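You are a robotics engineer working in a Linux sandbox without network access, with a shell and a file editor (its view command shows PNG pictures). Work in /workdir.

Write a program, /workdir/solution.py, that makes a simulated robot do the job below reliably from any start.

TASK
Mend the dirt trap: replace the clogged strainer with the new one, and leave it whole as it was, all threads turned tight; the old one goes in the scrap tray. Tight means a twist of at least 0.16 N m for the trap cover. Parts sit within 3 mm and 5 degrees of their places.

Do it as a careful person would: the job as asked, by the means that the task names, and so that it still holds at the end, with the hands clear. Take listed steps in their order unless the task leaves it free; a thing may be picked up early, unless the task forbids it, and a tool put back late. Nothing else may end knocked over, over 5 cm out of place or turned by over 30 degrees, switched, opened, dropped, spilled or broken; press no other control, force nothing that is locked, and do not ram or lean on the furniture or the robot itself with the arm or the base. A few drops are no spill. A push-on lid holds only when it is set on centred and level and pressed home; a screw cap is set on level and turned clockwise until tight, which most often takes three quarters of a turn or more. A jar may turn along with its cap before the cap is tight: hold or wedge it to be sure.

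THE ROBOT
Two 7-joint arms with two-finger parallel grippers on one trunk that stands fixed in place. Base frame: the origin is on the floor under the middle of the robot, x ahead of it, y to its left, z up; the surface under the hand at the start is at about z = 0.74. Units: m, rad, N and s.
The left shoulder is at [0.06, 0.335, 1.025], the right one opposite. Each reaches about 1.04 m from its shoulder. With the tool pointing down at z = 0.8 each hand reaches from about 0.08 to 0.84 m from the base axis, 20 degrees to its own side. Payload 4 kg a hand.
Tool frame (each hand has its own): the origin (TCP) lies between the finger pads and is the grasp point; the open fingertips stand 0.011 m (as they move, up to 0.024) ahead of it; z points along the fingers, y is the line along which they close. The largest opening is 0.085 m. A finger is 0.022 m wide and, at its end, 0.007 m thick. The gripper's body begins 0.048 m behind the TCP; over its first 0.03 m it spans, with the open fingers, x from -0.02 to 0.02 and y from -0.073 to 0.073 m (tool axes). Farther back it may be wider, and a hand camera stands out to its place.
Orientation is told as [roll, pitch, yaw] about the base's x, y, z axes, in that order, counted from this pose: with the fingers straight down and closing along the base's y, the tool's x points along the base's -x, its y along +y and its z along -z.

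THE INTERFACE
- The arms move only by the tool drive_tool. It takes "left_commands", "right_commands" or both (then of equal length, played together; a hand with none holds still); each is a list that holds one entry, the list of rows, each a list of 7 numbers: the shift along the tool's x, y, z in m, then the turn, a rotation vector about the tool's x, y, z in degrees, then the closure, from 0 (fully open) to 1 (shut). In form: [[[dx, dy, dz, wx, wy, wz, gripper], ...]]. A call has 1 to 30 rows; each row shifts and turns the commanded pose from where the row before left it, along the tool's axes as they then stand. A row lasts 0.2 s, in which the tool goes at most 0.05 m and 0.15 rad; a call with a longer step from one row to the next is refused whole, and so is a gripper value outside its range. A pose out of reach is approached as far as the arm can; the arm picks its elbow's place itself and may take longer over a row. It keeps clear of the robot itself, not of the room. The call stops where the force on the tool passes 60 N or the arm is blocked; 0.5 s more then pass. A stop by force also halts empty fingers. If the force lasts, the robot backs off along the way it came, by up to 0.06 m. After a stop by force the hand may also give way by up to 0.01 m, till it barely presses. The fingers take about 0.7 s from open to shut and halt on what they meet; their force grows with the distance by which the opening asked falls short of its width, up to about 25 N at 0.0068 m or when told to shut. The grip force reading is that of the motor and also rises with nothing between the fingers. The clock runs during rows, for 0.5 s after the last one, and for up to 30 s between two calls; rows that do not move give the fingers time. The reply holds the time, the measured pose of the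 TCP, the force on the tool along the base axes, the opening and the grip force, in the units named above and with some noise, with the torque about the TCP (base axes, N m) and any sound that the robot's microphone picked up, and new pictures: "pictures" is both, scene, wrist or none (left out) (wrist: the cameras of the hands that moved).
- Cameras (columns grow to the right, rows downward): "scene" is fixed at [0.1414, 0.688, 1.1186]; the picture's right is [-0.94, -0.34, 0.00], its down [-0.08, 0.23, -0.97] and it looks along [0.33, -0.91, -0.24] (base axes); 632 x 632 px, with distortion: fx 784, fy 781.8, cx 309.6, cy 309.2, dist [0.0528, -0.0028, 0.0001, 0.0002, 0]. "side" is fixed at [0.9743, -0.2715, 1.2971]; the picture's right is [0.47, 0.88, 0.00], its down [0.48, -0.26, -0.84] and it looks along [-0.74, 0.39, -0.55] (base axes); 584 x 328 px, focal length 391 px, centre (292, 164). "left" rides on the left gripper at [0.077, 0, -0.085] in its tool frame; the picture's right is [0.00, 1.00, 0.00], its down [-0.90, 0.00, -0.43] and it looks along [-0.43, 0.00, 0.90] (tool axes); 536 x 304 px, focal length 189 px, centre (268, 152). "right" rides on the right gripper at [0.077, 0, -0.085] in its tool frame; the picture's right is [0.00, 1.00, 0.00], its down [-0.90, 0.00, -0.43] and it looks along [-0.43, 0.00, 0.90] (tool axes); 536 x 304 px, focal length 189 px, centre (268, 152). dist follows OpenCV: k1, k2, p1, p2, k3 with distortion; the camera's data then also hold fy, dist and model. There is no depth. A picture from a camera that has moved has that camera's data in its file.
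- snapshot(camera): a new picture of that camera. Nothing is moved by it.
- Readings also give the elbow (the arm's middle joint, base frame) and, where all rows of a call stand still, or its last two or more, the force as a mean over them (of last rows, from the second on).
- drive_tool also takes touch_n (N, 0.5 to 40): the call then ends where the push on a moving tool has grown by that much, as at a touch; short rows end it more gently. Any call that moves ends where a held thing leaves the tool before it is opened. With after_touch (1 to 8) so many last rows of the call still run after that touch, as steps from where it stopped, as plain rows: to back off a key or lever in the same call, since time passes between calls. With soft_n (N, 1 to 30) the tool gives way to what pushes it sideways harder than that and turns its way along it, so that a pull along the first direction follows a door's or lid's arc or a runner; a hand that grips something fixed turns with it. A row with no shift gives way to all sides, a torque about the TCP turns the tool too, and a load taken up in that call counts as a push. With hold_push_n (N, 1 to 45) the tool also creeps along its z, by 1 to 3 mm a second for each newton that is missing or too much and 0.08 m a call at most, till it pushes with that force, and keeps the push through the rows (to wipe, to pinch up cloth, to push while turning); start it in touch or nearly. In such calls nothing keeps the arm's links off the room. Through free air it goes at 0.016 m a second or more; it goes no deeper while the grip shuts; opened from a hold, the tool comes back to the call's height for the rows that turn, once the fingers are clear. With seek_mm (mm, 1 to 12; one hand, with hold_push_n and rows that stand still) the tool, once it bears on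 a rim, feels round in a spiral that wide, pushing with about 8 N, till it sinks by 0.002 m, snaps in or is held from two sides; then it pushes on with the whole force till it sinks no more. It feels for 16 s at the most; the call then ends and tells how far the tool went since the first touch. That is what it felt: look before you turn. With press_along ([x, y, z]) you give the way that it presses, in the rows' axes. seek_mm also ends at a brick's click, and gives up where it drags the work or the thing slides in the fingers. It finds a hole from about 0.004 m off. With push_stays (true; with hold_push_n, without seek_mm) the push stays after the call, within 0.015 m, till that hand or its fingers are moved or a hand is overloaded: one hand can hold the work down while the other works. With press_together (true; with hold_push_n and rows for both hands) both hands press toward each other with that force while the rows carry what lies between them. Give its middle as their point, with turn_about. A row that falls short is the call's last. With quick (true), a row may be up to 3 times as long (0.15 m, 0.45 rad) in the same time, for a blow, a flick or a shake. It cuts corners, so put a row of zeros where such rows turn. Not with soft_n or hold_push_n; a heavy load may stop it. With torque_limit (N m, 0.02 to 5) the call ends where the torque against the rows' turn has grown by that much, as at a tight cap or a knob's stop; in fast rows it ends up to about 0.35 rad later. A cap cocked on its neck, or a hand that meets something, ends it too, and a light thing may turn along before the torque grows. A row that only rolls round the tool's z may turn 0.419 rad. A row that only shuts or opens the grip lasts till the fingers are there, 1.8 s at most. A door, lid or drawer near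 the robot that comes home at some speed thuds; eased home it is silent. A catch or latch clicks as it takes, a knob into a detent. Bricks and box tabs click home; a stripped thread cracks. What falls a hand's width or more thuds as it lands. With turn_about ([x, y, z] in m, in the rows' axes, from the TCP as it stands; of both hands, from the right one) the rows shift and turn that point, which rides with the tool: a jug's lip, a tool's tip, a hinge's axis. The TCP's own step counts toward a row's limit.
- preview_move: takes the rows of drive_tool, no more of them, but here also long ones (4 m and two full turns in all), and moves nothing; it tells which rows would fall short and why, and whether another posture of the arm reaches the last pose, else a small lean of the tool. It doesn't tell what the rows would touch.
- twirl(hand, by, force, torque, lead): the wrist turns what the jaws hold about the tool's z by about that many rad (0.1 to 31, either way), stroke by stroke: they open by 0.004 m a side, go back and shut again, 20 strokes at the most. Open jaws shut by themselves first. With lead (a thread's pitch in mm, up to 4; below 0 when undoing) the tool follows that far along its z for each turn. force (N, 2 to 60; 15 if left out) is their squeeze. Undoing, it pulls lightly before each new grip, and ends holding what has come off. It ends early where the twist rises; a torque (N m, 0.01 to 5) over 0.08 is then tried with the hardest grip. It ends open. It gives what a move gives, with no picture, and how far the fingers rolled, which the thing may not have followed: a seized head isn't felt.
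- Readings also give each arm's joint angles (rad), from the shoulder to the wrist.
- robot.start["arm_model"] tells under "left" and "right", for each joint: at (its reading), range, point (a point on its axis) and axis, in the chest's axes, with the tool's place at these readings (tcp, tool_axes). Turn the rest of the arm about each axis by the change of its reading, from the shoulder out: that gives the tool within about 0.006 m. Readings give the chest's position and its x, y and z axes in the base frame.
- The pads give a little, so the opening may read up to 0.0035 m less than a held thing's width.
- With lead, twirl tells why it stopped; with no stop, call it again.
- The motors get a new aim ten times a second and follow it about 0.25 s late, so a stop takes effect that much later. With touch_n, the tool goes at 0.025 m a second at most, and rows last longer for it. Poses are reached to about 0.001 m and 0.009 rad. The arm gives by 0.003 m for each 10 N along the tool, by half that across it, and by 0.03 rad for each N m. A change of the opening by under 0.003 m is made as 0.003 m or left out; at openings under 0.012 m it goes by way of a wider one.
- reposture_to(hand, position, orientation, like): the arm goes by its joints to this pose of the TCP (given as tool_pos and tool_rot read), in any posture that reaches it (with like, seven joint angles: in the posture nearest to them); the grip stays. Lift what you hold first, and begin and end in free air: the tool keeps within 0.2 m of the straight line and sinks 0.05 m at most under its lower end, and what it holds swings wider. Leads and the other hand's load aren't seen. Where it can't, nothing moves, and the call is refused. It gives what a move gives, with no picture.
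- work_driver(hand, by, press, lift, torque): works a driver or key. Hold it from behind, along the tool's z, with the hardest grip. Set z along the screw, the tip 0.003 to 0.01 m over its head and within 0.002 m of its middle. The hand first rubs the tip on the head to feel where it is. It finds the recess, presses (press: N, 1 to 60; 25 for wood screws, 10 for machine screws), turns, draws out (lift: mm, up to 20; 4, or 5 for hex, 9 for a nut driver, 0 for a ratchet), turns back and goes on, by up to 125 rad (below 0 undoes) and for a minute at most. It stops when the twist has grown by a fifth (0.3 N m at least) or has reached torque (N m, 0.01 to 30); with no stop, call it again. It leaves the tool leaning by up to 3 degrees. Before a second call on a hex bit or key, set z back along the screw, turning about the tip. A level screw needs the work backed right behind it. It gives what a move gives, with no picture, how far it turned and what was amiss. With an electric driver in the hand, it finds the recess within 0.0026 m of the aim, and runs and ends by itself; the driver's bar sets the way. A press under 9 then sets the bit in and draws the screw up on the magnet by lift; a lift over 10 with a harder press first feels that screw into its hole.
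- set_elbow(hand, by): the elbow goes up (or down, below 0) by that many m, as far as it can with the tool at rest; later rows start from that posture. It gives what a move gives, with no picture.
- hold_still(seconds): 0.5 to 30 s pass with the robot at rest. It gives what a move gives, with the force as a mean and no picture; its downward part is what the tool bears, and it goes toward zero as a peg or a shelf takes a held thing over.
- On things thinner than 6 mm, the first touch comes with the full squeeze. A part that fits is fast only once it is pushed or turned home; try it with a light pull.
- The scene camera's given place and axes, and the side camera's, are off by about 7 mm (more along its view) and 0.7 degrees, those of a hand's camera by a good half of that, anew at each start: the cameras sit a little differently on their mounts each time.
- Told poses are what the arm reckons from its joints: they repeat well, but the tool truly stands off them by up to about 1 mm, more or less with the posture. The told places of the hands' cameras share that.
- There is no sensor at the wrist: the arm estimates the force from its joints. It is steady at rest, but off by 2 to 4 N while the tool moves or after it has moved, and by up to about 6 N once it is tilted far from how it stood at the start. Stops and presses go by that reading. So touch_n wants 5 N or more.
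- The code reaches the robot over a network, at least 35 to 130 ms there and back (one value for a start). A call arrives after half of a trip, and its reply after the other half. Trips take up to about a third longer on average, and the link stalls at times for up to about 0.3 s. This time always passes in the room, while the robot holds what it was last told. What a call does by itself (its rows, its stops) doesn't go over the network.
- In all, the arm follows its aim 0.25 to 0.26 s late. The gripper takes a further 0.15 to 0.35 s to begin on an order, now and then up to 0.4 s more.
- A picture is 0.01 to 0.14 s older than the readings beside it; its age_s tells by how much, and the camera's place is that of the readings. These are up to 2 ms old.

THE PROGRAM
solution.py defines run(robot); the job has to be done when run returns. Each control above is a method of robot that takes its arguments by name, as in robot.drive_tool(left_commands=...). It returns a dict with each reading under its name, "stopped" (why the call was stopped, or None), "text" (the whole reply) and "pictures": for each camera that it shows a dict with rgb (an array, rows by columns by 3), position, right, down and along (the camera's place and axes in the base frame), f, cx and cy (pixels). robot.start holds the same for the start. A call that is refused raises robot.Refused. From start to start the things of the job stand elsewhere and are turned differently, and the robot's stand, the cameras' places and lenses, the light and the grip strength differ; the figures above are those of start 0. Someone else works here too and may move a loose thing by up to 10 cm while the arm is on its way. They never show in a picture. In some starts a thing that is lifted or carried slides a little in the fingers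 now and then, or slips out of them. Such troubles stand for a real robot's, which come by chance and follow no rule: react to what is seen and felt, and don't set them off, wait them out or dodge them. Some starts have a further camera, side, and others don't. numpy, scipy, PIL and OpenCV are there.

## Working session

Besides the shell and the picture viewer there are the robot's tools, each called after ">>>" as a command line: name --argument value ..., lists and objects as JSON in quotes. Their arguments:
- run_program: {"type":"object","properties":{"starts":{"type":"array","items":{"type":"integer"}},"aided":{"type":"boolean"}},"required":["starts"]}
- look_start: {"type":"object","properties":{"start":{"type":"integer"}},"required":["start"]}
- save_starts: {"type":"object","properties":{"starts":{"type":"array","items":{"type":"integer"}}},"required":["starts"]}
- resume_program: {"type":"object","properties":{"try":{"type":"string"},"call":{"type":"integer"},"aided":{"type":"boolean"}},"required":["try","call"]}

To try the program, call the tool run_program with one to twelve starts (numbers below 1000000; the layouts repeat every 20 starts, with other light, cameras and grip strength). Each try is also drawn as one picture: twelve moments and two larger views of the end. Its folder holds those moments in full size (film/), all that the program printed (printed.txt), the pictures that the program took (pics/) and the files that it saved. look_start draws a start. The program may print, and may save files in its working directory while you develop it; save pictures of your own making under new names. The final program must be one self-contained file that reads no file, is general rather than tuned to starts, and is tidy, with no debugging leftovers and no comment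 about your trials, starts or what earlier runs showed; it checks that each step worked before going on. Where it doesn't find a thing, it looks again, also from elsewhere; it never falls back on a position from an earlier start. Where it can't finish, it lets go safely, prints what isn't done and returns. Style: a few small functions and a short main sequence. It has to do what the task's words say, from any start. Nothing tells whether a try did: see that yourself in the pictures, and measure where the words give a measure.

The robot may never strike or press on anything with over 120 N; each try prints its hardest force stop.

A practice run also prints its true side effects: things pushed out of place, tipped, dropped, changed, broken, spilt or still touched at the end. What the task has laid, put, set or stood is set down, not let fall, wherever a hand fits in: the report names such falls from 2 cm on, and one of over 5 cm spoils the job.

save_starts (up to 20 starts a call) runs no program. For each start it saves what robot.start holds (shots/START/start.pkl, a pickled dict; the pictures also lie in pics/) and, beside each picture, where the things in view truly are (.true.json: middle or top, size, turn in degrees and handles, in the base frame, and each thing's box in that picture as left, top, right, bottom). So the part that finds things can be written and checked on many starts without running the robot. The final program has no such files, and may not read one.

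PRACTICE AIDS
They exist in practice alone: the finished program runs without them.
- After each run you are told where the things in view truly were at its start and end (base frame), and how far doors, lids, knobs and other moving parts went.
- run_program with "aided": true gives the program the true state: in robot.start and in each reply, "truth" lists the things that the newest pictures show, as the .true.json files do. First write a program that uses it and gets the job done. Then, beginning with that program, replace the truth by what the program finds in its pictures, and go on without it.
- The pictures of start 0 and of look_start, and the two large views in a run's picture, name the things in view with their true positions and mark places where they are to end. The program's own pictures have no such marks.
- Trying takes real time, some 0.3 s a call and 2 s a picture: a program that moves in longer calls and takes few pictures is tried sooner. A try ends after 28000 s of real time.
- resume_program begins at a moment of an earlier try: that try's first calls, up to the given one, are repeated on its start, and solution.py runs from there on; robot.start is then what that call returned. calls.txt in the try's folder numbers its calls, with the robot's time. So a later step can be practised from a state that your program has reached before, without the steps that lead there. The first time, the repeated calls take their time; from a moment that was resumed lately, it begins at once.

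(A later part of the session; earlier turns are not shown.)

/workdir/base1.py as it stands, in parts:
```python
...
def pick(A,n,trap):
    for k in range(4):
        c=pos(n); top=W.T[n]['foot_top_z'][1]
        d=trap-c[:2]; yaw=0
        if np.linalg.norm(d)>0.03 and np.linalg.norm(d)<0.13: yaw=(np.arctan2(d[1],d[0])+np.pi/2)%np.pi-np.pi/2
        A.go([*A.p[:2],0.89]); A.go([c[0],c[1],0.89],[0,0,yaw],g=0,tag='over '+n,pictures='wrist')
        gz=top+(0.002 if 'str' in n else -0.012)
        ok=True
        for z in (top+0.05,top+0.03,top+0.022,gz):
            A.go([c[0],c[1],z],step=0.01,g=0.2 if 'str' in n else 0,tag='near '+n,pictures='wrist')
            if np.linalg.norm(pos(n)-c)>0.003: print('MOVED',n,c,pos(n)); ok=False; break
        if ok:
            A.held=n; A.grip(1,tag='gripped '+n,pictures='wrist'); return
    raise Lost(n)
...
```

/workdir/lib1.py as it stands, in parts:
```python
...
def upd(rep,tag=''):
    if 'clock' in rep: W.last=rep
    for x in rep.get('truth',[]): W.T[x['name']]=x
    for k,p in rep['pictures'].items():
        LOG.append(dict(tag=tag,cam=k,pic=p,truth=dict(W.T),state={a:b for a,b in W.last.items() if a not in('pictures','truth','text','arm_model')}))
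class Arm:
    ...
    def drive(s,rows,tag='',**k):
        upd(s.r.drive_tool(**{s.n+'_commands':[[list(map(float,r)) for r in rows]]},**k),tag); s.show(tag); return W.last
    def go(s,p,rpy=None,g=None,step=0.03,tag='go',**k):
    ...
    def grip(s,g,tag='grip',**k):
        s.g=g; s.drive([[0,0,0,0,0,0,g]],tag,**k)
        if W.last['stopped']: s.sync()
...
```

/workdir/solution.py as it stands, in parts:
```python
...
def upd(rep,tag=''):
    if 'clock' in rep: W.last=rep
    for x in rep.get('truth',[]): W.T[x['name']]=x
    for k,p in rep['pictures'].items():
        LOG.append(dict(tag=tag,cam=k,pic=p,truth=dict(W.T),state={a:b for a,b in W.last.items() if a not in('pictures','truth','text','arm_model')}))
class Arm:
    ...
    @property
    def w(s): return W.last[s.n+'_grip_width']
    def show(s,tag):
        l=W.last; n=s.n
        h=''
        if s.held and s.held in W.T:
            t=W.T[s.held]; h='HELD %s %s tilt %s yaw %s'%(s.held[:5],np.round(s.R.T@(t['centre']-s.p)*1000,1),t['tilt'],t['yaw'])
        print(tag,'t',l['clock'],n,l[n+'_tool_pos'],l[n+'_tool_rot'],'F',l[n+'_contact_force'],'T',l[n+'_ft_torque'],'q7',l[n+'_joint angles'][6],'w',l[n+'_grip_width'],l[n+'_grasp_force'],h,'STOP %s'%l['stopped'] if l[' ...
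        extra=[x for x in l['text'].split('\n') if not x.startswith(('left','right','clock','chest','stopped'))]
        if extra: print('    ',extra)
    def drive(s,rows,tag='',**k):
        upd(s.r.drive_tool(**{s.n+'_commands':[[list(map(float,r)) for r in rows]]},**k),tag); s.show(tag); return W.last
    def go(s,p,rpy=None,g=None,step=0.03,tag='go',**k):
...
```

```bash
cd /workdir; d=$(ls -d runs/*_start3 | tail -1); echo $d; python3 - $d <<'E'
import sys,re
for l in open(sys.argv[1]+'/printed.txt'):
    m=re.match(r'(\w+) t \S+ right \[.*?, .*?, (.*?)\] \[.*?, .*?, (.*?)\] F \[.*?, .*?, (.*?)\] T \[.*?, .*?, (.*?)\].* w (\S+).*yaw (\S+)(.*)',l)
    print(' '.join(m.groups()) if m else l.rstrip())
E
```

```text
runs/009_start3
start 0.8239 0.875 0.1 0.06 0.0744 51.0  
     ['fingers rolled: 17.977', 'strokes: 6']
go 0.8216 0.299 0.2 0.06 0.0772 51.0  
go 0.8217 0.302 0.0 0.05 0.0772 51.0  
grip 0.8219 0.302 0.0 0.02 0.0499 51.0  
roll 0.8219 0.253 -0.5 0.11 0.0499 49.0  
roll 0.8219 0.201 -0.3 -0.02 0.0499 46.0  
roll 0.8219 0.152 -1.3 0.06 0.0499 43.0  
roll 0.8218 0.105 -1.1 0.02 0.0499 40.0  
roll 0.8218 0.052 -1.2 0.04 0.0499 37.0  
roll 0.8218 0.003 -0.5 0.09 0.0499 34.0  
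roll 0.8218 -0.049 -0.8 0.03 0.0499 31.0  
roll 0.8218 -0.096 -0.4 0.1 0.0499 29.0  
roll 0.8218 -0.148 0.0 -0.1 0.0499 26.0  
roll 0.8218 -0.196 -0.7 0.06 0.0499 23.0  
roll 0.8218 -0.243 -0.8 0.08 0.0499 20.0  
roll 0.8218 -0.292 -1.2 0.09 0.0499 17.0  
roll 0.8218 -0.344 -1.7 0.18 0.0499 14.0  
roll 0.8217 -0.368 0.9 0.25 0.0499 13.0  
roll 0.8217 -0.368 1.7 0.22 0.0499 13.0  
roll 0.8216 -0.38 1.9 0.08 0.0496 13.0  
roll 0.8216 -0.38 1.9 0.1 0.0496 13.0  
roll 0.8216 -0.38 2.0 0.1 0.0496 13.0  
roll 0.8216 -0.38 1.9 0.08 0.0496 13.0  
roll 0.8216 -0.38 1.9 0.08 0.0496 13.0  
roll 0.8216 -0.38 1.9 0.09 0.0496 13.0  
roll 0.8216 -0.38 2.0 0.07 0.0496 13.0  
roll 0.8216 -0.38 2.0 0.07 0.0496 13.0  
roll 0.8216 -0.38 2.0 0.07 0.0496 13.0  
roll 0.8216 -0.38 2.0 0.07 0.0496 13.0  
roll 0.8216 -0.38 1.9 0.07 0.0496 13.0  
roll 0.8216 -0.38 2.0 0.06 0.0496 13.0  
roll 0.8216 -0.38 2.0 0.08 0.0496 13.0  
roll 0.8216 -0.38 2.0 0.06 0.0496 13.0  
roll 0.8216 -0.38 2.0 0.06 0.0496 13.0  
roll 0.8216 -0.38 2.0 0.06 0.0496 13.0  
roll 0.8216 -0.38 1.9 0.04 0.0496 13.0  
roll 0.8216 -0.38 1.9 0.05 0.0496 13.0  
roll 0.8216 -0.38 2.0 0.04 0.0496 13.0  
roll 0.8216 -0.38 2.0 0.05 0.0496 13.0  
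roll 0.8216 -0.38 1.9 0.04 0.0496 13.0  
roll 0.8216 -0.38 1.9 0.03 0.0496 13.0  
roll 0.8216 -0.38 1.8 0.04 0.0496 13.0  
roll 0.8216 -0.38 2.0 0.04 0.0496 13.0  
roll 0.8216 -0.38 2.0 0.04 0.0496 13.0  
back 0.8216 -0.342 1.9 -0.24 0.0496 15.0  
back 0.8217 -0.29 1.6 -0.31 0.0496 18.0  
back 0.8217 -0.241 2.1 -0.21 0.0496 21.0  
back 0.8217 -0.19 2.5 -0.13 0.0496 24.0  
back 0.8217 -0.138 2.2 -0.08 0.0496 27.0  
back 0.8217 -0.089 2.7 -0.04 0.0496 30.0  
back 0.8217 -0.033 2.3 0.04 0.0496 33.0  
back 0.8217 0.012 3.1 0.02 0.0496 35.0  
back 0.8217 0.063 2.2 -0.06 0.0496 38.0  
back 0.8218 0.112 2.4 0.05 0.0496 41.0  
back 0.8218 0.166 2.4 0.05 0.0496 44.0  
back 0.8218 0.218 2.5 -0.02 0.0496 47.0  
back 0.8218 0.262 2.9 -0.12 0.0496 50.0  
back 0.8218 0.316 3.3 -0.11 0.0496 53.0  
back 0.8219 0.363 3.8 -0.09 0.0496 56.0  
back 0.8219 0.412 3.9 -0.1 0.0496 58.0  
back 0.8219 0.464 3.9 -0.06 0.0496 61.0  
back 0.8219 0.513 3.9 -0.13 0.0496 64.0  
back 0.8219 0.566 3.5 -0.08 0.0496 67.0  
back 0.8219 0.615 2.0 0.0 0.0496 70.0  
back 0.8219 0.663 2.5 -0.13 0.0496 73.0  
back 0.8219 0.718 2.4 -0.14 0.0496 76.0  
back 0.822 0.759 1.4 -0.11 0.0496 78.0  
back 0.822 0.815 2.2 -0.08 0.0496 82.0  
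back 0.822 0.859 2.7 -0.03 0.0496 84.0  
back 0.822 0.913 2.4 -0.06 0.0496 87.0  
back 0.822 0.961 2.8 -0.14 0.0496 90.0  
back 0.822 1.014 3.6 -0.06 0.0496 93.0  
back 0.822 1.066 5.6 -0.08 0.0496 96.0  
back 0.822 1.112 6.8 -0.12 0.0496 99.0  
```

```bash
cd /workdir; cat lib1.py > solution.py; cat >> solution.py <<'E'
def run(robot):
    upd(robot.start); upd(robot.snapshot(camera='scene'))
    A=Arm(robot,'right'); A.held='trap cover'; A.g=0.1
    def roll(a,lead=0,n=None,tag='roll',**k):
        n=n or int(np.ceil(abs(a)/0.1))
        A.drive([[0,0,a/6.283*lead/n,0,0,np.degrees(a)/n,A.g]]*n,tag,**k)
    A.go([0.52,-0.09,0.822],[0,0,3.0]); A.go([0.52,-0.09,0.822],[0,0,3.0])
    A.grip(1)
    roll(0.4,0.002)
    for i in range(36): roll(0.03,0.002)
    for i in range(14): roll(-0.06,0.002,tag='back')
E
cat > tq.py <<'E'
import sys,re
for l in open(sys.argv[1]+'/printed.txt'):
    m=re.match(r'(\w+) t \S+ right \[.*?, .*?, (.*?)\] \[.*?, .*?, (.*?)\] F \[.*?, .*?, (.*?)\] T \[.*?, .*?, (.*?)\].* w (\S+).*yaw (\S+)(.*)',l)
    print(' '.join(m.groups()) if m else l.rstrip())
E
```

```text
(no output)
```

>>> resume_program --try "runs/006_start3" --call 63 --aided true

```text
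start 3: the program ran to its end; ended at 344 s after 55 calls; force stops 0; side effects: trap cover is still touched; picture: runs/010_start3/film.png
truly, at the start (base frame, m): new strainer middle [0.389, -0.03, 0.768], turned -1.0 degrees; trap cover middle [0.52, -0.09, 0.812], turned -180.0 degrees; trap scrap top [0.675, -0.05, 0.744], turned -180.0 degrees; scrap tray middle [0.675, -0.05, 0.754], turned -180.0 degrees
truly, at the end (base frame, m): trap cover middle [0.52, -0.09, 0.812], turned 48.0 degrees; clogged strainer middle [0.658, -0.059, 0.772], turned -180.0 degrees; trap scrap top [0.675, -0.05, 0.744], turned -180.0 degrees; scrap tray middle [0.675, -0.05, 0.754], turned -180.0 degrees; dial lid middle [0.92, -0.15, 0.746], turned -180.0 degrees
[ 0.2 -0.2 10. ] tilt 0 yaw 1.0 
back t 333.9 right [0.5197, -0.0898, 0.822] [0.0, 0.0, 1.569] F [-1.3, 2.0, -2.0] T [-0.18, -0.14, -0.34] q7 -1.737 w 0.0499 22.7 HELD trap  [ 0.2 -0.3 10. ] tilt 0 yaw 3.0 
back t 334.6 right [0.5197, -0.0898, 0.822] [0.0, 0.0, 1.626] F [-0.8, 0.9, -2.7] T [-0.06, -0.27, -0.38] q7 -1.688 w 0.0499 22.3 HELD trap  [ 0.2 -0.3 10. ] tilt 0 yaw 6.0 
back t 335.4 right [0.5197, -0.0898, 0.822] [0.0, 0.0, 1.693] F [-0.7, 0.2, -2.1] T [-0.01, -0.23, -0.33] q7 -1.634 w 0.0499 22.6 HELD trap  [ 0.2 -0.3 10. ] tilt 0 yaw 10.0 
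back t 336.2 right [0.5197, -0.0898, 0.822] [0.0, 0.0, 1.75] F [-1.3, 0.7, -1.7] T [-0.03, -0.29, -0.25] q7 -1.587 w 0.0499 22.6 HELD trap  [ 0.3 -0.3 10. ] tilt 0 yaw 13.0 
back t 337.0 right [0.5197, -0.0898, 0.8221] [0.0, 0.0, 1.812] F [-1.6, 0.5, -1.6] T [-0.07, -0.26, -0.22] q7 -1.536 w 0.0499 22.1 HELD trap  [ 0.3 -0.2 10.1] tilt 0 yaw 17.0 
back t 337.8 right [0.5197, -0.0898, 0.8221] [0.0, 0.0, 1.875] F [-2.7, -0.6, -0.6] T [0.04, -0.17, -0.18] q7 -1.485 w 0.0499 23.0 HELD trap  [ 0.3 -0.2 10.1] tilt 0 yaw 20.0 
back t 338.6 right [0.5197, -0.0899, 0.8221] [0.0, 0.0, 1.934] F [-2.3, -0.3, -0.9] T [-0.07, -0.01, -0.11] q7 -1.436 w 0.0499 22.3 HELD trap  [ 0.2 -0.2 10.1] tilt 0 yaw 23.0 
back t 339.4 right [0.5197, -0.0899, 0.8221] [0.0, 0.0, 1.993] F [-2.8, 0.5, -0.6] T [-0.02, -0.05, -0.09] q7 -1.388 w 0.0499 23.0 HELD trap  [ 0.2 -0.2 10.1] tilt 0 yaw 27.0 
back t 340.1 right [0.5197, -0.0899, 0.8221] [0.0, 0.0, 2.058] F [-2.8, -0.7, -1.2] T [0.03, -0.05, -0.08] q7 -1.335 w 0.0499 22.4 HELD trap  [ 0.2 -0.2 10.1] tilt 0 yaw 31.0 
back t 340.9 right [0.5197, -0.0899, 0.8221] [0.0, 0.0, 2.115] F [-3.3, -0.5, -1.4] T [-0.03, -0.17, 0.02] q7 -1.288 w 0.0499 22.4 HELD trap  [ 0.2 -0.2 10.1] tilt 0 yaw 34.0 
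back t 341.7 right [0.5196, -0.0899, 0.8222] [0.0, -0.002, 2.182] F [-4.5, 0.0, -1.3] T [-0.17, -0.18, 0.0] q7 -1.236 w 0.0499 21.9 HELD trap  [ 0.3 -0.3 10.2] tilt 0 yaw 38.0 
back t 342.4 right [0.5196, -0.0899, 0.8222] [0.0, -0.001, 2.235] F [-3.7, 0.8, -1.1] T [-0.07, -0.19, -0.06] q7 -1.19 w 0.0499 22.9 HELD trap  [ 0.3 -0.3 10.2] tilt 0 yaw 41.0 
back t 343.2 right [0.5196, -0.0899, 0.8222] [0.0, -0.002, 2.299] F [-2.7, 0.4, -0.6] T [-0.09, -0.09, -0.05] q7 -1.138 w 0.0499 22.4 HELD trap  [ 0.4 -0.2 10.2] tilt 0 yaw 44.0 
back t 344.0 right [0.5196, -0.0899, 0.8222] [0.0, -0.002, 2.356] F [-2.2, 0.7, -0.9] T [-0.12, -0.04, -0.12] q7 -1.093 w 0.0499 22.3 HELD trap  [ 0.4 -0.2 10.2] tilt 0 yaw 48.0
```

```bash
cd /workdir; d=$(ls -d runs/*_start3 | tail -1); python3 tq.py $d
```

```text
go 0.8225 3.006 -1.3 0.02 0.0772 51.0  
go 0.8227 3.002 -1.4 0.03 0.0772 51.0  
grip 0.8223 3.002 -1.2 -0.03 0.0499 51.0  
roll 0.8222 2.601 0.1 -0.04 0.0499 28.0  
roll 0.8222 2.567 -0.6 0.03 0.0499 26.0  
roll 0.8222 2.543 -0.3 0.11 0.0499 25.0  
roll 0.8222 2.508 0.6 0.09 0.0499 23.0  
roll 0.8221 2.484 0.4 0.07 0.0499 22.0  
roll 0.8221 2.45 1.2 0.11 0.0499 20.0  
roll 0.8221 2.424 1.0 0.15 0.0499 18.0  
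roll 0.8221 2.391 0.4 0.17 0.0499 16.0  
roll 0.8221 2.363 -0.2 0.16 0.0499 15.0  
roll 0.8221 2.334 -0.4 0.19 0.0499 13.0  
roll 0.8221 2.304 -0.1 0.22 0.0499 11.0  
roll 0.822 2.276 0.1 0.28 0.0499 10.0  
roll 0.822 2.25 -0.2 0.25 0.0499 8.0  
roll 0.822 2.218 -0.5 0.22 0.0499 6.0  
roll 0.822 2.189 -0.4 0.33 0.0499 5.0  
roll 0.822 2.161 -1.0 0.37 0.0499 3.0  
roll 0.822 2.129 -0.3 0.26 0.0499 1.0  
roll 0.822 2.102 -0.3 0.42 0.0499 1.0  
roll 0.8222 2.072 -0.4 0.43 0.0499 1.0  
roll 0.8222 2.04 0.5 0.41 0.0499 1.0  
roll 0.8222 2.01 0.2 0.31 0.0496 1.0  
roll 0.8221 1.978 -0.2 0.35 0.0496 1.0  
roll 0.8221 1.958 -0.2 0.49 0.0496 1.0  
roll 0.8222 1.922 -0.8 0.46 0.0492 1.0  
roll 0.8222 1.894 -1.2 0.56 0.0492 1.0  
roll 0.8223 1.862 -0.9 0.46 0.0492 1.0  
roll 0.8223 1.838 -1.3 0.43 0.0488 1.0  
roll 0.8222 1.814 -1.2 0.69 0.0488 1.0  
roll 0.8222 1.781 -1.2 0.69 0.0488 1.0  
roll 0.8221 1.745 -0.5 0.51 0.0492 1.0  
roll 0.8219 1.719 -1.0 0.72 0.0496 1.0  
roll 0.8218 1.682 -1.5 0.53 0.0496 1.0  
roll 0.8218 1.655 -1.1 0.56 0.0499 1.0  
roll 0.822 1.628 -0.2 0.57 0.0499 1.0  
roll 0.8219 1.588 -0.6 0.38 0.0499 1.0  
roll 0.8218 1.562 -0.3 0.41 0.0499 1.0  
roll 0.822 1.532 -1.4 0.46 0.0499 1.0  
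back 0.822 1.569 -2.0 -0.34 0.0499 3.0  
back 0.822 1.626 -2.7 -0.38 0.0499 6.0  
back 0.822 1.693 -2.1 -0.33 0.0499 10.0  
back 0.822 1.75 -1.7 -0.25 0.0499 13.0  
back 0.8221 1.812 -1.6 -0.22 0.0499 17.0  
back 0.8221 1.875 -0.6 -0.18 0.0499 20.0  
back 0.8221 1.934 -0.9 -0.11 0.0499 23.0  
back 0.8221 1.993 -0.6 -0.09 0.0499 27.0  
back 0.8221 2.058 -1.2 -0.08 0.0499 31.0  
back 0.8221 2.115 -1.4 0.02 0.0499 34.0  
back 0.8222 2.182 -1.3 0.0 0.0499 38.0  
back 0.8222 2.235 -1.1 -0.06 0.0499 41.0  
back 0.8222 2.299 -0.6 -0.05 0.0499 44.0  
back 0.8222 2.356 -0.9 -0.12 0.0499 48.0  
```

```bash
cd /workdir; python3 - <<'E'
import pickle, numpy as np
for st,side,rng in ((1,'right',slice(3,12)),(8,'right',slice(3,12)),(6,'left',slice(3,40))):
    L=pickle.load(open(f'runs/006_start{st}/log.pkl','rb'))
    print('==',st)
    for e in L[rng]:
        s=e['state']
        ex={k:v for k,v in s.items() if k not in('stopped','clock') and not k.startswith(('left_','right_','chest'))}
        print(e['tag'][:14],s[side+'_tool_pos'],s[side+'_tool_rot'],s[side+'_joint angles'],s[side+'_elbow'],ex)
E
```

```text
== 1
start [0.481, -0.4027, 1.0114] [0.0, -0.002, 0.0] [0.44, 0.389, 0.874, 1.616, -0.309, 1.279, -2.653] [0.212, -0.2671, 1.412] {}
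calib [0.4702, -0.0898, 0.9492] [-0.004, -0.002, 0.0] [1.246, 0.77, 1.304, 1.581, -0.749, 1.377, -3.004] [0.1642, -0.0519, 1.3231] {"right joints allow a turn about the tool's z of": [0.349, -6.283]}
calib [0.4996, -0.0402, 0.8902] [0.295, 0.005, 0.004] [1.047, 0.803, 1.086, 1.655, -1.065, 1.258, -2.8] [0.221, -0.069, 1.3129] {"right joints allow a turn about the tool's z of": [0.349, -6.283]}
calib [0.4703, -0.0897, 0.8796] [0.0, -0.003, 1.199] [1.115, 0.726, 0.974, 1.684, -0.668, 1.096, -1.878] [0.1921, -0.0791, 1.3362] {"right joints allow a turn about the tool's z of": [1.571, -6.283]}
calib [0.52, -0.0904, 0.8796] [-0.004, 0.298, -0.007] [0.871, 1.049, 1.121, 1.176, -0.873, 1.709, -3.019] [0.3031, -0.0552, 1.2299] {"right joints allow a turn about the tool's z of": [0.175, -6.283]}
calib [0.5054, -0.091, 0.8793] [-0.033, 0.216, -0.338] [1.014, 1.363, 1.799, 1.365, -1.356, 2.047, -3.06] [0.2898, 0.0131, 1.106] {'right hand out of reach, approached as far as the arm can': 'row 3 (row 3: joint 6, 7 at its end (1 is at the shoulder); short by 0.002 m and 0.07 rad)', "right joints allow a turn about the tool's z of": [0.0, -6.283]}
calib [0.4933, -0.0978, 0.8809] [0.108, 0.091, 0.524] [1.1, 1.115, 1.506, 1.517, -1.107, 1.677, -2.231] [0.2429, 0.004, 1.204] {"right joints allow a turn about the tool's z of": [0.873, -6.283]}
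calib [0.4785, -0.0959, 0.8232] [0.106, 0.092, 0.52] [1.133, 1.197, 1.464, 1.621, -1.185, 1.593, -2.18] [0.237, 0.0218, 1.1722] {"right joints allow a turn about the tool's z of": [0.873, -6.283]}
gripped on [0.4758, -0.0883, 0.8266] [0.114, 0.087, 0.529] [1.143, 1.19, 1.464, 1.62, -1.185, 1.597, -2.185] [0.2331, 0.0231, 1.1751] {"right joints allow a turn about the tool's z of": [0.873, -6.283]}
== 8
start [0.4771, -0.398, 1.0306] [0.0, -0.002, 0.002] [0.586, 0.424, 1.11, 1.59, -0.387, 1.367, -2.574] [0.2139, -0.238, 1.4059] {}
calib [0.5703, -0.1396, 0.9496] [-0.003, 0.0, 0.002] [0.84, 0.766, 0.958, 1.304, -0.613, 1.374, -3.047] [0.2631, -0.1151, 1.3239] {"right joints allow a turn about the tool's z of": [0.175, -6.283]}
calib [0.6003, -0.0903, 0.8895] [0.297, 0.002, -0.002] [0.665, 0.834, 0.771, 1.344, -0.897, 1.258, -2.883] [0.3118, -0.1418, 1.304] {"right joints allow a turn about the tool's z of": [0.175, -6.283]}
calib [0.57, -0.14, 0.8792] [0.0, -0.005, 1.203] [0.717, 0.766, 0.663, 1.412, -0.496, 1.129, -1.916] [0.286, -0.1419, 1.325] {"right joints allow a turn about the tool's z of": [1.396, -6.109]}
calib [0.6201, -0.1401, 0.8803] [-0.002, 0.298, -0.004] [0.583, 1.229, 1.257, 0.7, -1.089, 1.937, -3.061] [0.3979, -0.119, 1.16] {"right joints allow a turn about the tool's z of": [0.0, -6.283]}
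calib [0.6125, -0.1421, 0.8801] [-0.014, 0.265, -0.131] [0.661, 1.332, 1.648, 0.841, -1.403, 2.049, -3.056] [0.3909, -0.0871, 1.1181] {'right hand out of reach, approached as far as the arm can': 'row 2 (row 2: joint 6, 7 at its end (1 is at the shoulder); short by 0.004 m and 0.14 rad)', "right joints allow a turn about the tool's z of": [0.0, -6.109]}
calib [0.5978, -0.1503, 0.8815] [0.131, 0.098, 0.649] [0.764, 1.152, 1.363, 1.122, -1.1, 1.742, -2.183] [0.346, -0.0701, 1.1901] {"right joints allow a turn about the tool's z of": [0.873, -6.283]}
calib [0.5816, -0.1492, 0.8237] [0.129, 0.101, 0.646] [0.817, 1.216, 1.344, 1.262, -1.143, 1.637, -2.117] [0.339, -0.048, 1.1651] {"right joints allow a turn about the tool's z of": [0.873, -6.283]}
gripped on [0.5754, -0.1383, 0.8294] [0.15, 0.098, 0.66] [0.826, 1.204, 1.337, 1.26, -1.145, 1.653, -2.119] [0.3361, -0.0471, 1.1701] {"right joints allow a turn about the tool's z of": [0.873, -6.283]}
== 6
start [0.4045, 0.2175, 1.086] [0.0, 0.002, 0.0] [-0.213, 0.168, -0.627, 1.58, 0.099, 1.426, 2.719] [0.124, 0.351, 1.4401] {}
calib [0.5202, 0.0099, 0.9495] [0.003, 0.002, 0.0] [0.33, 0.742, -0.562, 1.19, 0.382, 1.316, 2.274] [0.3291, 0.245, 1.337] {"left joints allow a turn about the tool's z of": [1.047, -6.109]}
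calib [0.5507, 0.0599, 0.8905] [0.295, -0.002, 0.002] [0.442, 0.894, -0.428, 1.087, 0.546, 1.452, 2.253] [0.357, 0.1961, 1.2899] {"left joints allow a turn about the tool's z of": [0.873, -6.109]}
calib [0.5202, 0.0108, 0.8797] [0.0, -0.003, 1.199] [0.459, 0.757, -0.272, 1.316, 0.213, 1.096, 1.183] [0.32, 0.2069, 1.3319] {"left joints allow a turn about the tool's z of": [2.269, -5.061]}
calib [0.57, 0.0102, 0.8797] [-0.002, 0.297, 0.0] [0.337, 1.131, -0.581, 0.642, 0.335, 1.689, 2.466] [0.4199, 0.2112, 1.2071] {"left joints allow a turn about the tool's z of": [0.698, -5.934]}
calib [0.5206, 0.0099, 0.88] [0.004, 0.003, -1.202] [0.08, 1.115, -1.311, 1.29, 1.063, 1.475, 3.06] [0.435, 0.3102, 1.216] {"left joints allow a turn about the tool's z of": [0.0, -6.283]}
calib [0.5204, 0.0101, 0.8796] [0.0, 0.007, 0.004] [0.119, 1.011, -1.101, 1.288, 0.88, 1.353, 1.95] [0.4122, 0.2969, 1.253] {"left joints allow a turn about the tool's z of": [1.222, -6.283]}
calib [0.5205, 0.01, 0.8224] [0.0, 0.007, 0.0] [0.119, 1.087, -1.066, 1.349, 0.949, 1.255, 1.906] [0.4281, 0.295, 1.2261] {"left joints allow a turn about the tool's z of": [1.222, -6.283]}
gripped on [0.5202, 0.0101, 0.822] [0.0, 0.003, 0.0] [0.119, 1.084, -1.066, 1.354, 0.951, 1.25, 1.901] [0.4281, 0.295, 1.2261] {"left joints allow a turn about the tool's z of": [1.222, -6.283]}
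lifted trap co [0.5186, 0.0099, 0.8758] [0.011, -0.014, -0.349] [1.025, 0.829, 0.785, 1.367, -0.588, 1.173, -2.978] [0.2288, 0.0661, 1.3059] {"left joints allow a turn about the tool's z of": [6.283, -0.349]}
carried trap c [0.4236, 0.0972, 0.8751] [0.0, -0.002, 0.005] [1.272, 0.717, 1.121, 1.843, -0.738, 1.072, -3.009] [0.151, 0.064, 1.338] {"left joints allow a turn about the tool's z of": [6.283, -0.349]}
low trap cover [0.4239, 0.0971, 0.784] [0.0, -0.002, 0.004] [1.22, 0.906, 1.049, 1.922, -0.993, 0.949, -2.817] [0.1828, 0.019, 1.2801] {"left joints allow a turn about the tool's z of": [6.283, -0.349]}
left trap cove [0.4239, 0.0968, 0.8807] [0.0, -0.003, 0.004] [1.307, 0.749, 1.203, 1.836, -0.78, 1.126, -2.967] [0.145, 0.052, 1.329] {"left joints allow a turn about the tool's z of": [6.283, -0.349]}
over clogged s [0.5199, 0.0099, 0.8892] [0.002, 0.007, -0.005] [1.187, 1.07, 1.37, 1.33, -1.033, 1.522, -3.061] [0.209, -0.0111, 1.221] {"left joints allow a turn about the tool's z of": [6.283, 0.0]}
near clogged s [0.5201, 0.0098, 0.8762] [0.0, 0.007, -0.003] [1.187, 1.084, 1.354, 1.347, -1.045, 1.496, -3.053] [0.21, -0.0132, 1.216] {"left joints allow a turn about the tool's z of": [6.283, 0.0]}
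near clogged s [0.5199, 0.01, 0.8555] [0.0, 0.007, -0.005] [1.187, 1.107, 1.333, 1.372, -1.066, 1.461, -3.039] [0.2121, -0.018, 1.2072] {"left joints allow a turn about the tool's z of": [6.283, 0.0]}
near clogged s [0.5205, 0.01, 0.8479] [0.0, 0.005, -0.004] [1.185, 1.115, 1.326, 1.379, -1.073, 1.447, -3.033] [0.2132, -0.0191, 1.204] {"left joints allow a turn about the tool's z of": [6.283, 0.0]}
near clogged s [0.5201, 0.0098, 0.8282] [0.0, 0.007, -0.005] [1.187, 1.15, 1.319, 1.398, -1.107, 1.424, -3.016] [0.214, -0.0249, 1.1911] {"left joints allow a turn about the tool's z of": [6.283, 0.0]}
gripped clogge [0.5201, 0.0099, 0.8283] [0.0, 0.007, -0.003] [1.187, 1.148, 1.319, 1.398, -1.107, 1.424, -3.016] [0.2142, -0.024, 1.1911] {"left joints allow a turn about the tool's z of": [6.283, 0.0]}
lifted clogged [0.5196, 0.0099, 0.8723] [0.0, 0.007, -0.003] [1.187, 1.084, 1.347, 1.354, -1.045, 1.487, -3.051] [0.2099, -0.0141, 1.216] {"left joints allow a turn about the tool's z of": [6.283, 0.0]}
carried clogge [0.6531, 0.0569, 0.872] [0.0, -0.002, 0.0] [0.826, 1.384, 1.799, 0.881, -1.571, 1.862, -3.065] [0.3512, 0.0339, 1.097] {'left hand out of reach, approached as far as the arm can': 'row 3 (row 3: joint 7 at its end (1 is at the shoulder); short by 0.004 m and 0.0 rad)', "left joints allow a turn about the tool's z of": [6.109, 0.0]}
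low clogged st [0.6561, 0.0568, 0.81] [0.0, -0.002, -0.009] [0.845, 1.442, 1.688, 0.939, -1.536, 1.74, -3.03] [0.3471, 0.025, 1.0731] {"left joints allow a turn about the tool's z of": [6.109, 0.0]}
left clogged s [0.6546, 0.0555, 0.8706] [0.0, -0.002, -0.009] [0.829, 1.34, 1.679, 0.871, -1.461, 1.798, -3.065] [0.347, 0.036, 1.1151] {'left hand out of reach, approached as far as the arm can': 'row 3 (row 3: joint 7 at its end (1 is at the shoulder); short by 0.009 m and 0.017 rad)', "left joints allow a turn about the tool's z of": [6.109, 0.0]}
over new strai [0.6523, 0.0536, 0.8845] [0.002, -0.003, -0.023] [0.829, 1.325, 1.698, 0.859, -1.463, 1.822, -3.06] [0.346, 0.036, 1.1211] {'left hand out of reach, approached as far as the arm can': 'row 1 (row 1: joint 7 at its end (1 is at the shoulder); short by 0.012 m and 0.14 rad)', "left joints allow a turn about the tool's z of": [6.109, 0.0]}
near new strai [0.6325, 0.0933, 0.842] [0.002, -0.003, -0.023] [0.888, 1.386, 1.703, 1.119, -1.459, 1.765, -2.864] [0.331, 0.016, 1.0959] {"left joints allow a turn about the tool's z of": [5.934, -0.175]}
near new strai [0.6021, 0.1066, 0.8237] [0.0, -0.005, -0.023] [0.958, 1.403, 1.695, 1.302, -1.442, 1.728, -2.754] [0.309, -0.003, 1.089] {"left joints allow a turn about the tool's z of": [5.934, -0.175]}
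near new strai [0.5801, 0.1067, 0.8171] [0.0, -0.005, -0.023] [1.011, 1.419, 1.709, 1.398, -1.443, 1.726, -2.71] [0.2919, -0.016, 1.082] {"left joints allow a turn about the tool's z of": [6.283, -0.349]}
near new strai [0.567, 0.103, 0.7969] [0.002, -0.003, -0.023] [1.045, 1.443, 1.688, 1.456, -1.457, 1.696, -2.693] [0.2812, -0.0251, 1.072] {"left joints allow a turn about the tool's z of": [5.76, -0.349]}
gripped new st [0.5672, 0.103, 0.7973] [0.002, -0.003, -0.023] [1.045, 1.442, 1.688, 1.456, -1.456, 1.696, -2.693] [0.2812, -0.0251, 1.072] {"left joints allow a turn about the tool's z of": [5.76, -0.349]}
lifted new str [0.5672, 0.1029, 0.8715] [0.002, -0.005, -0.023] [1.037, 1.302, 1.71, 1.388, -1.33, 1.749, -2.728] [0.2781, -0.0142, 1.1299] {"left joints allow a turn about the tool's z of": [6.283, -0.349]}
lost [0.5672, 0.1029, 0.8715] [0.002, -0.003, -0.023] [1.037, 1.302, 1.712, 1.386, -1.328, 1.749, -2.728] [0.2781, -0.0142, 1.1299] {}
lost [0.5672, 0.1029, 0.8715] [0.002, -0.003, -0.023] [1.037, 1.302, 1.712, 1.386, -1.328, 1.749, -2.728] [0.2781, -0.0142, 1.1299] {}
```

```bash
cd /workdir; cat > lib2.py <<'E'
import numpy as np, cv2, pickle, json
from scipy.spatial.transform import Rotation as Rot
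R0=np.diag([-1.,1,-1])
def rmat(rpy): return Rot.from_euler('xyz',rpy).as_matrix()@R0
def wrap(a): return (a+np.pi)%(2*np.pi)-np.pi
LOG=[]
class W: last=None; T={}
def upd(rep,tag=''):
    if 'clock' in rep: W.last=rep
    for x in rep.get('truth',[]): W.T[x['name']]=x
    for k,p in rep['pictures'].items():
        LOG.append(dict(tag=tag,cam=k,pic=p,truth=dict(W.T),state={a:b for a,b in W.last.items() if a not in('pictures','truth','text','arm_model')}))
class Arm:
    def __init__(s,robot,name):
        s.r=robot; s.n=name; s.g=0.; s.held=None
        s.sg=1 if name=='right' else -1
        s.sh=np.array([0.06,-0.335*s.sg]); s.aim=s.pose
    def az(s,p): d=np.array(p[:2])-s.sh; return np.arctan2(d[1],d[0])
    def mid(s,p): return s.az(p)+np.pi
    @property
    def q(s): return np.array(W.last[s.n+'_joint angles'])
    @property
    def pose(s):
        p=np.array(W.last[s.n+'_tool_pos']); r=np.array(W.last[s.n+'_tool_rot'])
        g=s.mid(p)+s.sg*s.q[6]; r[2]=g+wrap(r[2]-g)
        return np.r_[p,r]
    @property
    def p(s): return s.pose[:3]
    @property
    def R(s): return rmat(s.pose[3:])
    @property
    def w(s): return W.last[s.n+'_grip_width']
    def show(s,tag):
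        l=W.last; n=s.n; h=''
        if s.held and s.held in W.T:
            t=W.T[s.held]; h='HELD %s %s tilt %s yaw %s z %s'%(s.held[:5],np.round(s.R.T@(t['centre']-s.p)*1000,1),t['tilt'],t['yaw'],t['foot_top_z'][0])
        print(tag,'t',l['clock'],n[0],np.round(s.pose,4).tolist(),'F',l[n+'_contact_force'],'Tz',l[n+'_ft_torque'][2],'q37',s.q[[2,6]].tolist(),'w',l[n+'_grip_width'],l[n+'_grasp_force'],h,'STOP %s'%l['stopped'][:90] if l['stopped'] else '')
        extra=[x for x in l['text'].split('\n') if not x.startswith(('left_','right_','clock','chest','stopped')) and 'joints allow' not in x]
        if extra: print('    ',extra)
    def go(s,p=None,yaw=None,pitch=0,roll=0,g=None,step=0.03,turn=0.14,tag='go',free=True,**k):
        if g is not None: s.g=g
        a=s.aim; b=np.r_[a[:3] if p is None else p,roll,pitch,a[5] if yaw is None else yaw]
        n=int(max(1,np.ceil(np.linalg.norm((b-a)[:3])/step),np.ceil(np.abs((b-a)[3:]).sum()/turn)))
        P=np.linspace(a,b,n+1); rows=[]
        for u,v in zip(P,P[1:]):
            Ru=rmat(u[3:]); rows.append([*map(float,Ru.T@(v-u)[:3]),*map(float,Rot.from_matrix(Ru.T@rmat(v[3:])).as_rotvec(degrees=True)),float(s.g)])
        for i in range(0,n,30):
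            upd(s.r.drive_tool(**{s.n+'_commands':[rows[i:i+30]]},**k),tag); s.show(tag)
            if W.last['stopped'] or 'out of reach' in W.last['text']: s.aim=s.pose; return False
        s.aim=b+(0.4*(s.pose-b) if free else 0)
        return True
    def rel(s,d,**k):
        a=s.aim; return s.go(a[:3]+d,a[5]+k.pop('dyaw',0),a[4],a[3],**k)
    def grip(s,g,tag='grip',**k): return s.rel([0,0,0],g=g,tag=tag,free=False,**k)
    def repose(s,p,twist=0,tag='repose'):
        like=[s.sg*s.az(p),0.7,0,1.5,0,1.0,s.sg*twist]
        upd(s.r.reposture_to(hand=s.n,position=list(map(float,p)),orientation=[0,0,float(wrap(s.mid(p)+twist))],like=list(map(float,like)))); s.aim=s.pose; s.show(tag); print('    q',s.q)
E
cat lib2.py > solution.py; cat >> solution.py <<'E'
class Lost(Exception): pass
def pos(n): return np.array(W.T[n]['centre'])
def pick(A,n,trap):
    for k in range(4):
        c=pos(n); top=W.T[n]['foot_top_z'][1]
        if W.T[n]['tilt']>10: print('FALLEN',W.T[n]); raise RuntimeError('fallen')
        d=trap-c[:2]; yaw=A.mid(c)
        if np.linalg.norm(d)>0.03 and np.linalg.norm(d)<0.11: yaw+=(np.arctan2(d[1],d[0])-yaw+np.pi/2)%np.pi-np.pi/2
        A.go([*A.aim[:2],0.88],g=0.2 if 'str' in n else 0); A.go([c[0],c[1],0.88],yaw,tag='over '+n,pictures='wrist')
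        gz=top+(0.002 if 'str' in n else -0.012)
        ok=True
        for z in (top+0.05,top+0.03,top+0.022,gz):
            A.go([c[0],c[1],z],yaw,step=0.01,tag='near '+n,pictures='wrist')
            if np.linalg.norm(pos(n)-c)>0.003: print('MOVED',n,c,pos(n)); ok=False; break
        if ok:
            A.held=n; A.grip(1,tag='gripped '+n,pictures='wrist'); return
    raise Lost(n)
def chk(A):
    if A.w<0.027 or 'left the tool' in (W.last['stopped'] or ''): raise Lost(A.held)
def carry(A,xy,z,tag=''):
    z0=A.aim[2]
    for zz in np.linspace(z0,z,4)[1:]:
        A.go([*A.aim[:2],zz],step=0.015,tag='lifted '+A.held,pictures='wrist' if zz==z else 'none'); chk(A)
    p0=A.aim[:3].copy(); p1=np.array([*xy,z])
    A.go((p0+p1)/2,tag='half'); chk(A)
    A.go(p1,A.mid(p1),tag='carried '+A.held,pictures='wrist'); chk(A)
def place(A,xy,zfoot):
    t=W.T[A.held]; off=np.array(t['centre'])-A.p; dz=A.p[2]-t['foot_top_z'][0]
    A.go([*(xy-off[:2]),A.aim[2]],tag='aim')
    A.go([*(xy-off[:2]),zfoot+dz+0.008],step=0.01,touch_n=8,tag='low '+A.held,pictures='wrist'); chk(A)
    A.go([*(xy-off[:2]),zfoot+dz-0.008],step=0.002,touch_n=6,tag='touch'); chk(A)
def release(A):
    A.grip(0.3 if 'str' in A.held else 0); n=A.held; A.held=None
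    A.go([*A.aim[:2],0.87],tag='left '+n,pictures='wrist'); print('   ',W.T[n])
def transfer(A,n,trap,dest,zfoot,held=False):
    for k in range(3):
        try:
            if not held: pick(A,n,trap)
            carry(A,dest(),0.872); place(A,dest(),zfoot); return
        except Lost:
            print('SLIPPED',n); held=False; A.held=None
            A.go([*A.aim[:2],0.9],g=0,tag='slipped',pictures='both'); print(W.T[n])
    raise RuntimeError('gave up')
def job(robot):
    upd(robot.start,'start')
    c=pos('trap cover')[:2]
    R=Arm(robot,'right'); L=Arm(robot,'left')
    tray=np.array(W.T['trap scrap']['top'][:2])
    far=lambda A:max(np.linalg.norm(tray-A.sh)-0.03,np.linalg.norm(pos('new strainer')[:2]-A.sh))
    A,B=sorted((R,L),key=far)
    B.repose([0.36,np.sign(B.sh[1])*0.45,1.06])
    A.repose([*c,0.97]); m=A.mid(c)
    for dp,tw,pi,ro in (((0,0,0.95),0,0,0),((0,0,0.87),1.8,0,0),((0,0,0.87),0.9,0.3,0),((0,0,0.88),0,0,0.3),((0,0,0.88),-0.9,-0.3,0),((0,0,0.87),-1.8,0,0),((0,0,0.86),0,0,0),((0,0,0.822),0,0,0)):
        A.go(np.array([*c,0])+dp,m+tw,pi,ro,tag='calib',pictures='wrist')
    A.held='trap cover'; z=0.822
    for i in range(10):
        A.go([*c,z],m-1.4,g=0.1,turn=0.4,tag='back'); A.go([*c,z],m-1.4,tag='trim')
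        A.grip(1)
        A.rel([0,0,0.0009],dyaw=2.8,turn=0.3,free=False,tag='undo'); z+=0.0009
        if i>=6:
            z0=A.p[2]; A.rel([0,0,0.004],free=False,tag='pull')
            if A.p[2]-z0>0.003 and pos('trap cover')[2]>0.8195: break
            A.rel([0,0,-0.004],free=False)
        A.grip(0.1)
    best=None
    for a in np.arange(0,6.28,0.3):
        q=c+0.13*np.array([np.cos(a),np.sin(a)])
        s=min(np.linalg.norm(q-tray)-0.07,np.linalg.norm(q-pos('new strainer')[:2]),0.12)-0.05*np.linalg.norm(q-A.sh)
        if best is None or s>best[0]: best=(s,q)
    transfer(A,'trap cover',c,lambda:best[1],0.74,held=True); release(A)
    def tr():
        t=np.array(W.T['trap scrap']['top'][:2]); d=A.sh-t; return t+0.025*d/np.linalg.norm(d)
    transfer(A,'clogged strainer',c,tr,0.744); release(A)
    transfer(A,'new strainer',c,lambda:c,0.77); release(A)
    transfer(A,'trap cover',c,lambda:c,0.796)
    z=0.828
    for i in range(10):
        if i:
            A.grip(0.1); A.go([*c,z],m+1.4,turn=0.4,tag='back'); A.go([*c,z],m+1.4,tag='trim'); A.grip(1)
        a=A.aim[5]-(m-1.4)
        ok=A.rel([0,0,-a*0.002/6.283],dyaw=-a,turn=0.1,free=False,tag='screw',torque_limit=0.3); z-=a*0.002/6.283
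        if not ok: break
    A.grip(0); A.held=None
    A.go([*A.aim[:2],0.86],m,tag='end',pictures='both')
def run(robot):
    try: job(robot)
    except (Lost,RuntimeError) as e:
        print('FAILED',e); upd(robot.hold_still(seconds=2)); 
        for k in ('scene','right','left'): upd(robot.snapshot(camera=k),'lost')
    pickle.dump(LOG,open('log.pkl','wb'))
    print('.'*3000)
E
cp solution.py base2.py
```

```text
(no output)
```

>>> run_program --starts '[1,11]' --aided true

```text
start 1: the program ran to its end; ended at 135 s after 77 calls; force stops 0; side effects: none; picture: runs/011_start1/film.png
truly, at the start (base frame, m): new strainer middle [0.364, -0.17, 0.768], turned 161.0 degrees; trap cover middle [0.47, -0.09, 0.812], turned 180.0 degrees; trap scrap top [0.625, -0.05, 0.744], turned -180.0 degrees; scrap tray middle [0.625, -0.05, 0.754], turned -180.0 degrees
truly, at the end (base frame, m): new strainer middle [0.364, -0.17, 0.768], turned 161.0 degrees; trap cover middle [0.319, 0.008, 0.762], turned 141.0 degrees; clogged strainer middle [0.47, -0.09, 0.798], turned -180.0 degrees; trap scrap top [0.625, -0.05, 0.744], turned -180.0 degrees; scrap tray middle [0.625, -0.05, 0.754], turned -180.0 degrees
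................................................................................................................................................................................................................................................................................................................................................................................................................................................................................................................................................................................................................................................................................................................................................................................................................................................................................................................................................................................................................................................................................................................................................................................................................................................................................................................................................................................................................................................................................................................................................................................................................................................................................................................................................................................................................................................................................................................................................................................................................................................................................................................................................................................................................................................................................................................................................................................................................................................................................................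...................................................................................................

start 11: the program ran to its end; ended at 290 s after 145 calls; force stops 0; side effects: none; picture: runs/011_start11/film.png
truly, at the start (base frame, m): new strainer middle [0.285, -0.024, 0.768], turned -148.0 degrees; trap cover middle [0.42, 0.01, 0.812], turned -180.0 degrees; trap scrap top [0.575, 0.05, 0.744], turned -180.0 degrees; scrap tray middle [0.575, 0.05, 0.754], turned -180.0 degrees
truly, at the end (base frame, m): new strainer middle [0.42, 0.009, 0.798], turned -132.0 degrees; trap cover middle [0.42, 0.01, 0.812], turned 156.0 degrees; clogged strainer middle [0.554, 0.061, 0.772], turned -166.0 degrees; trap scrap top [0.575, 0.05, 0.744], turned -180.0 degrees; scrap tray middle [0.575, 0.05, 0.754], turned -180.0 degrees
..............................................................................................................................................................................................................................................................................................................................................................................................................................................................................................................................................................................................................................................................................................................................................................................................................................................................................................................................................................................................................................................................................................................................................................................................................................................................................................................................................................................................................................................................................................................................................................................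.....................................................................................................................................................................................................................................................................................................................................................................................................................................................................................................................................................................................................................................................................................................................................................................................................................................................................................................................................................................................................................
```

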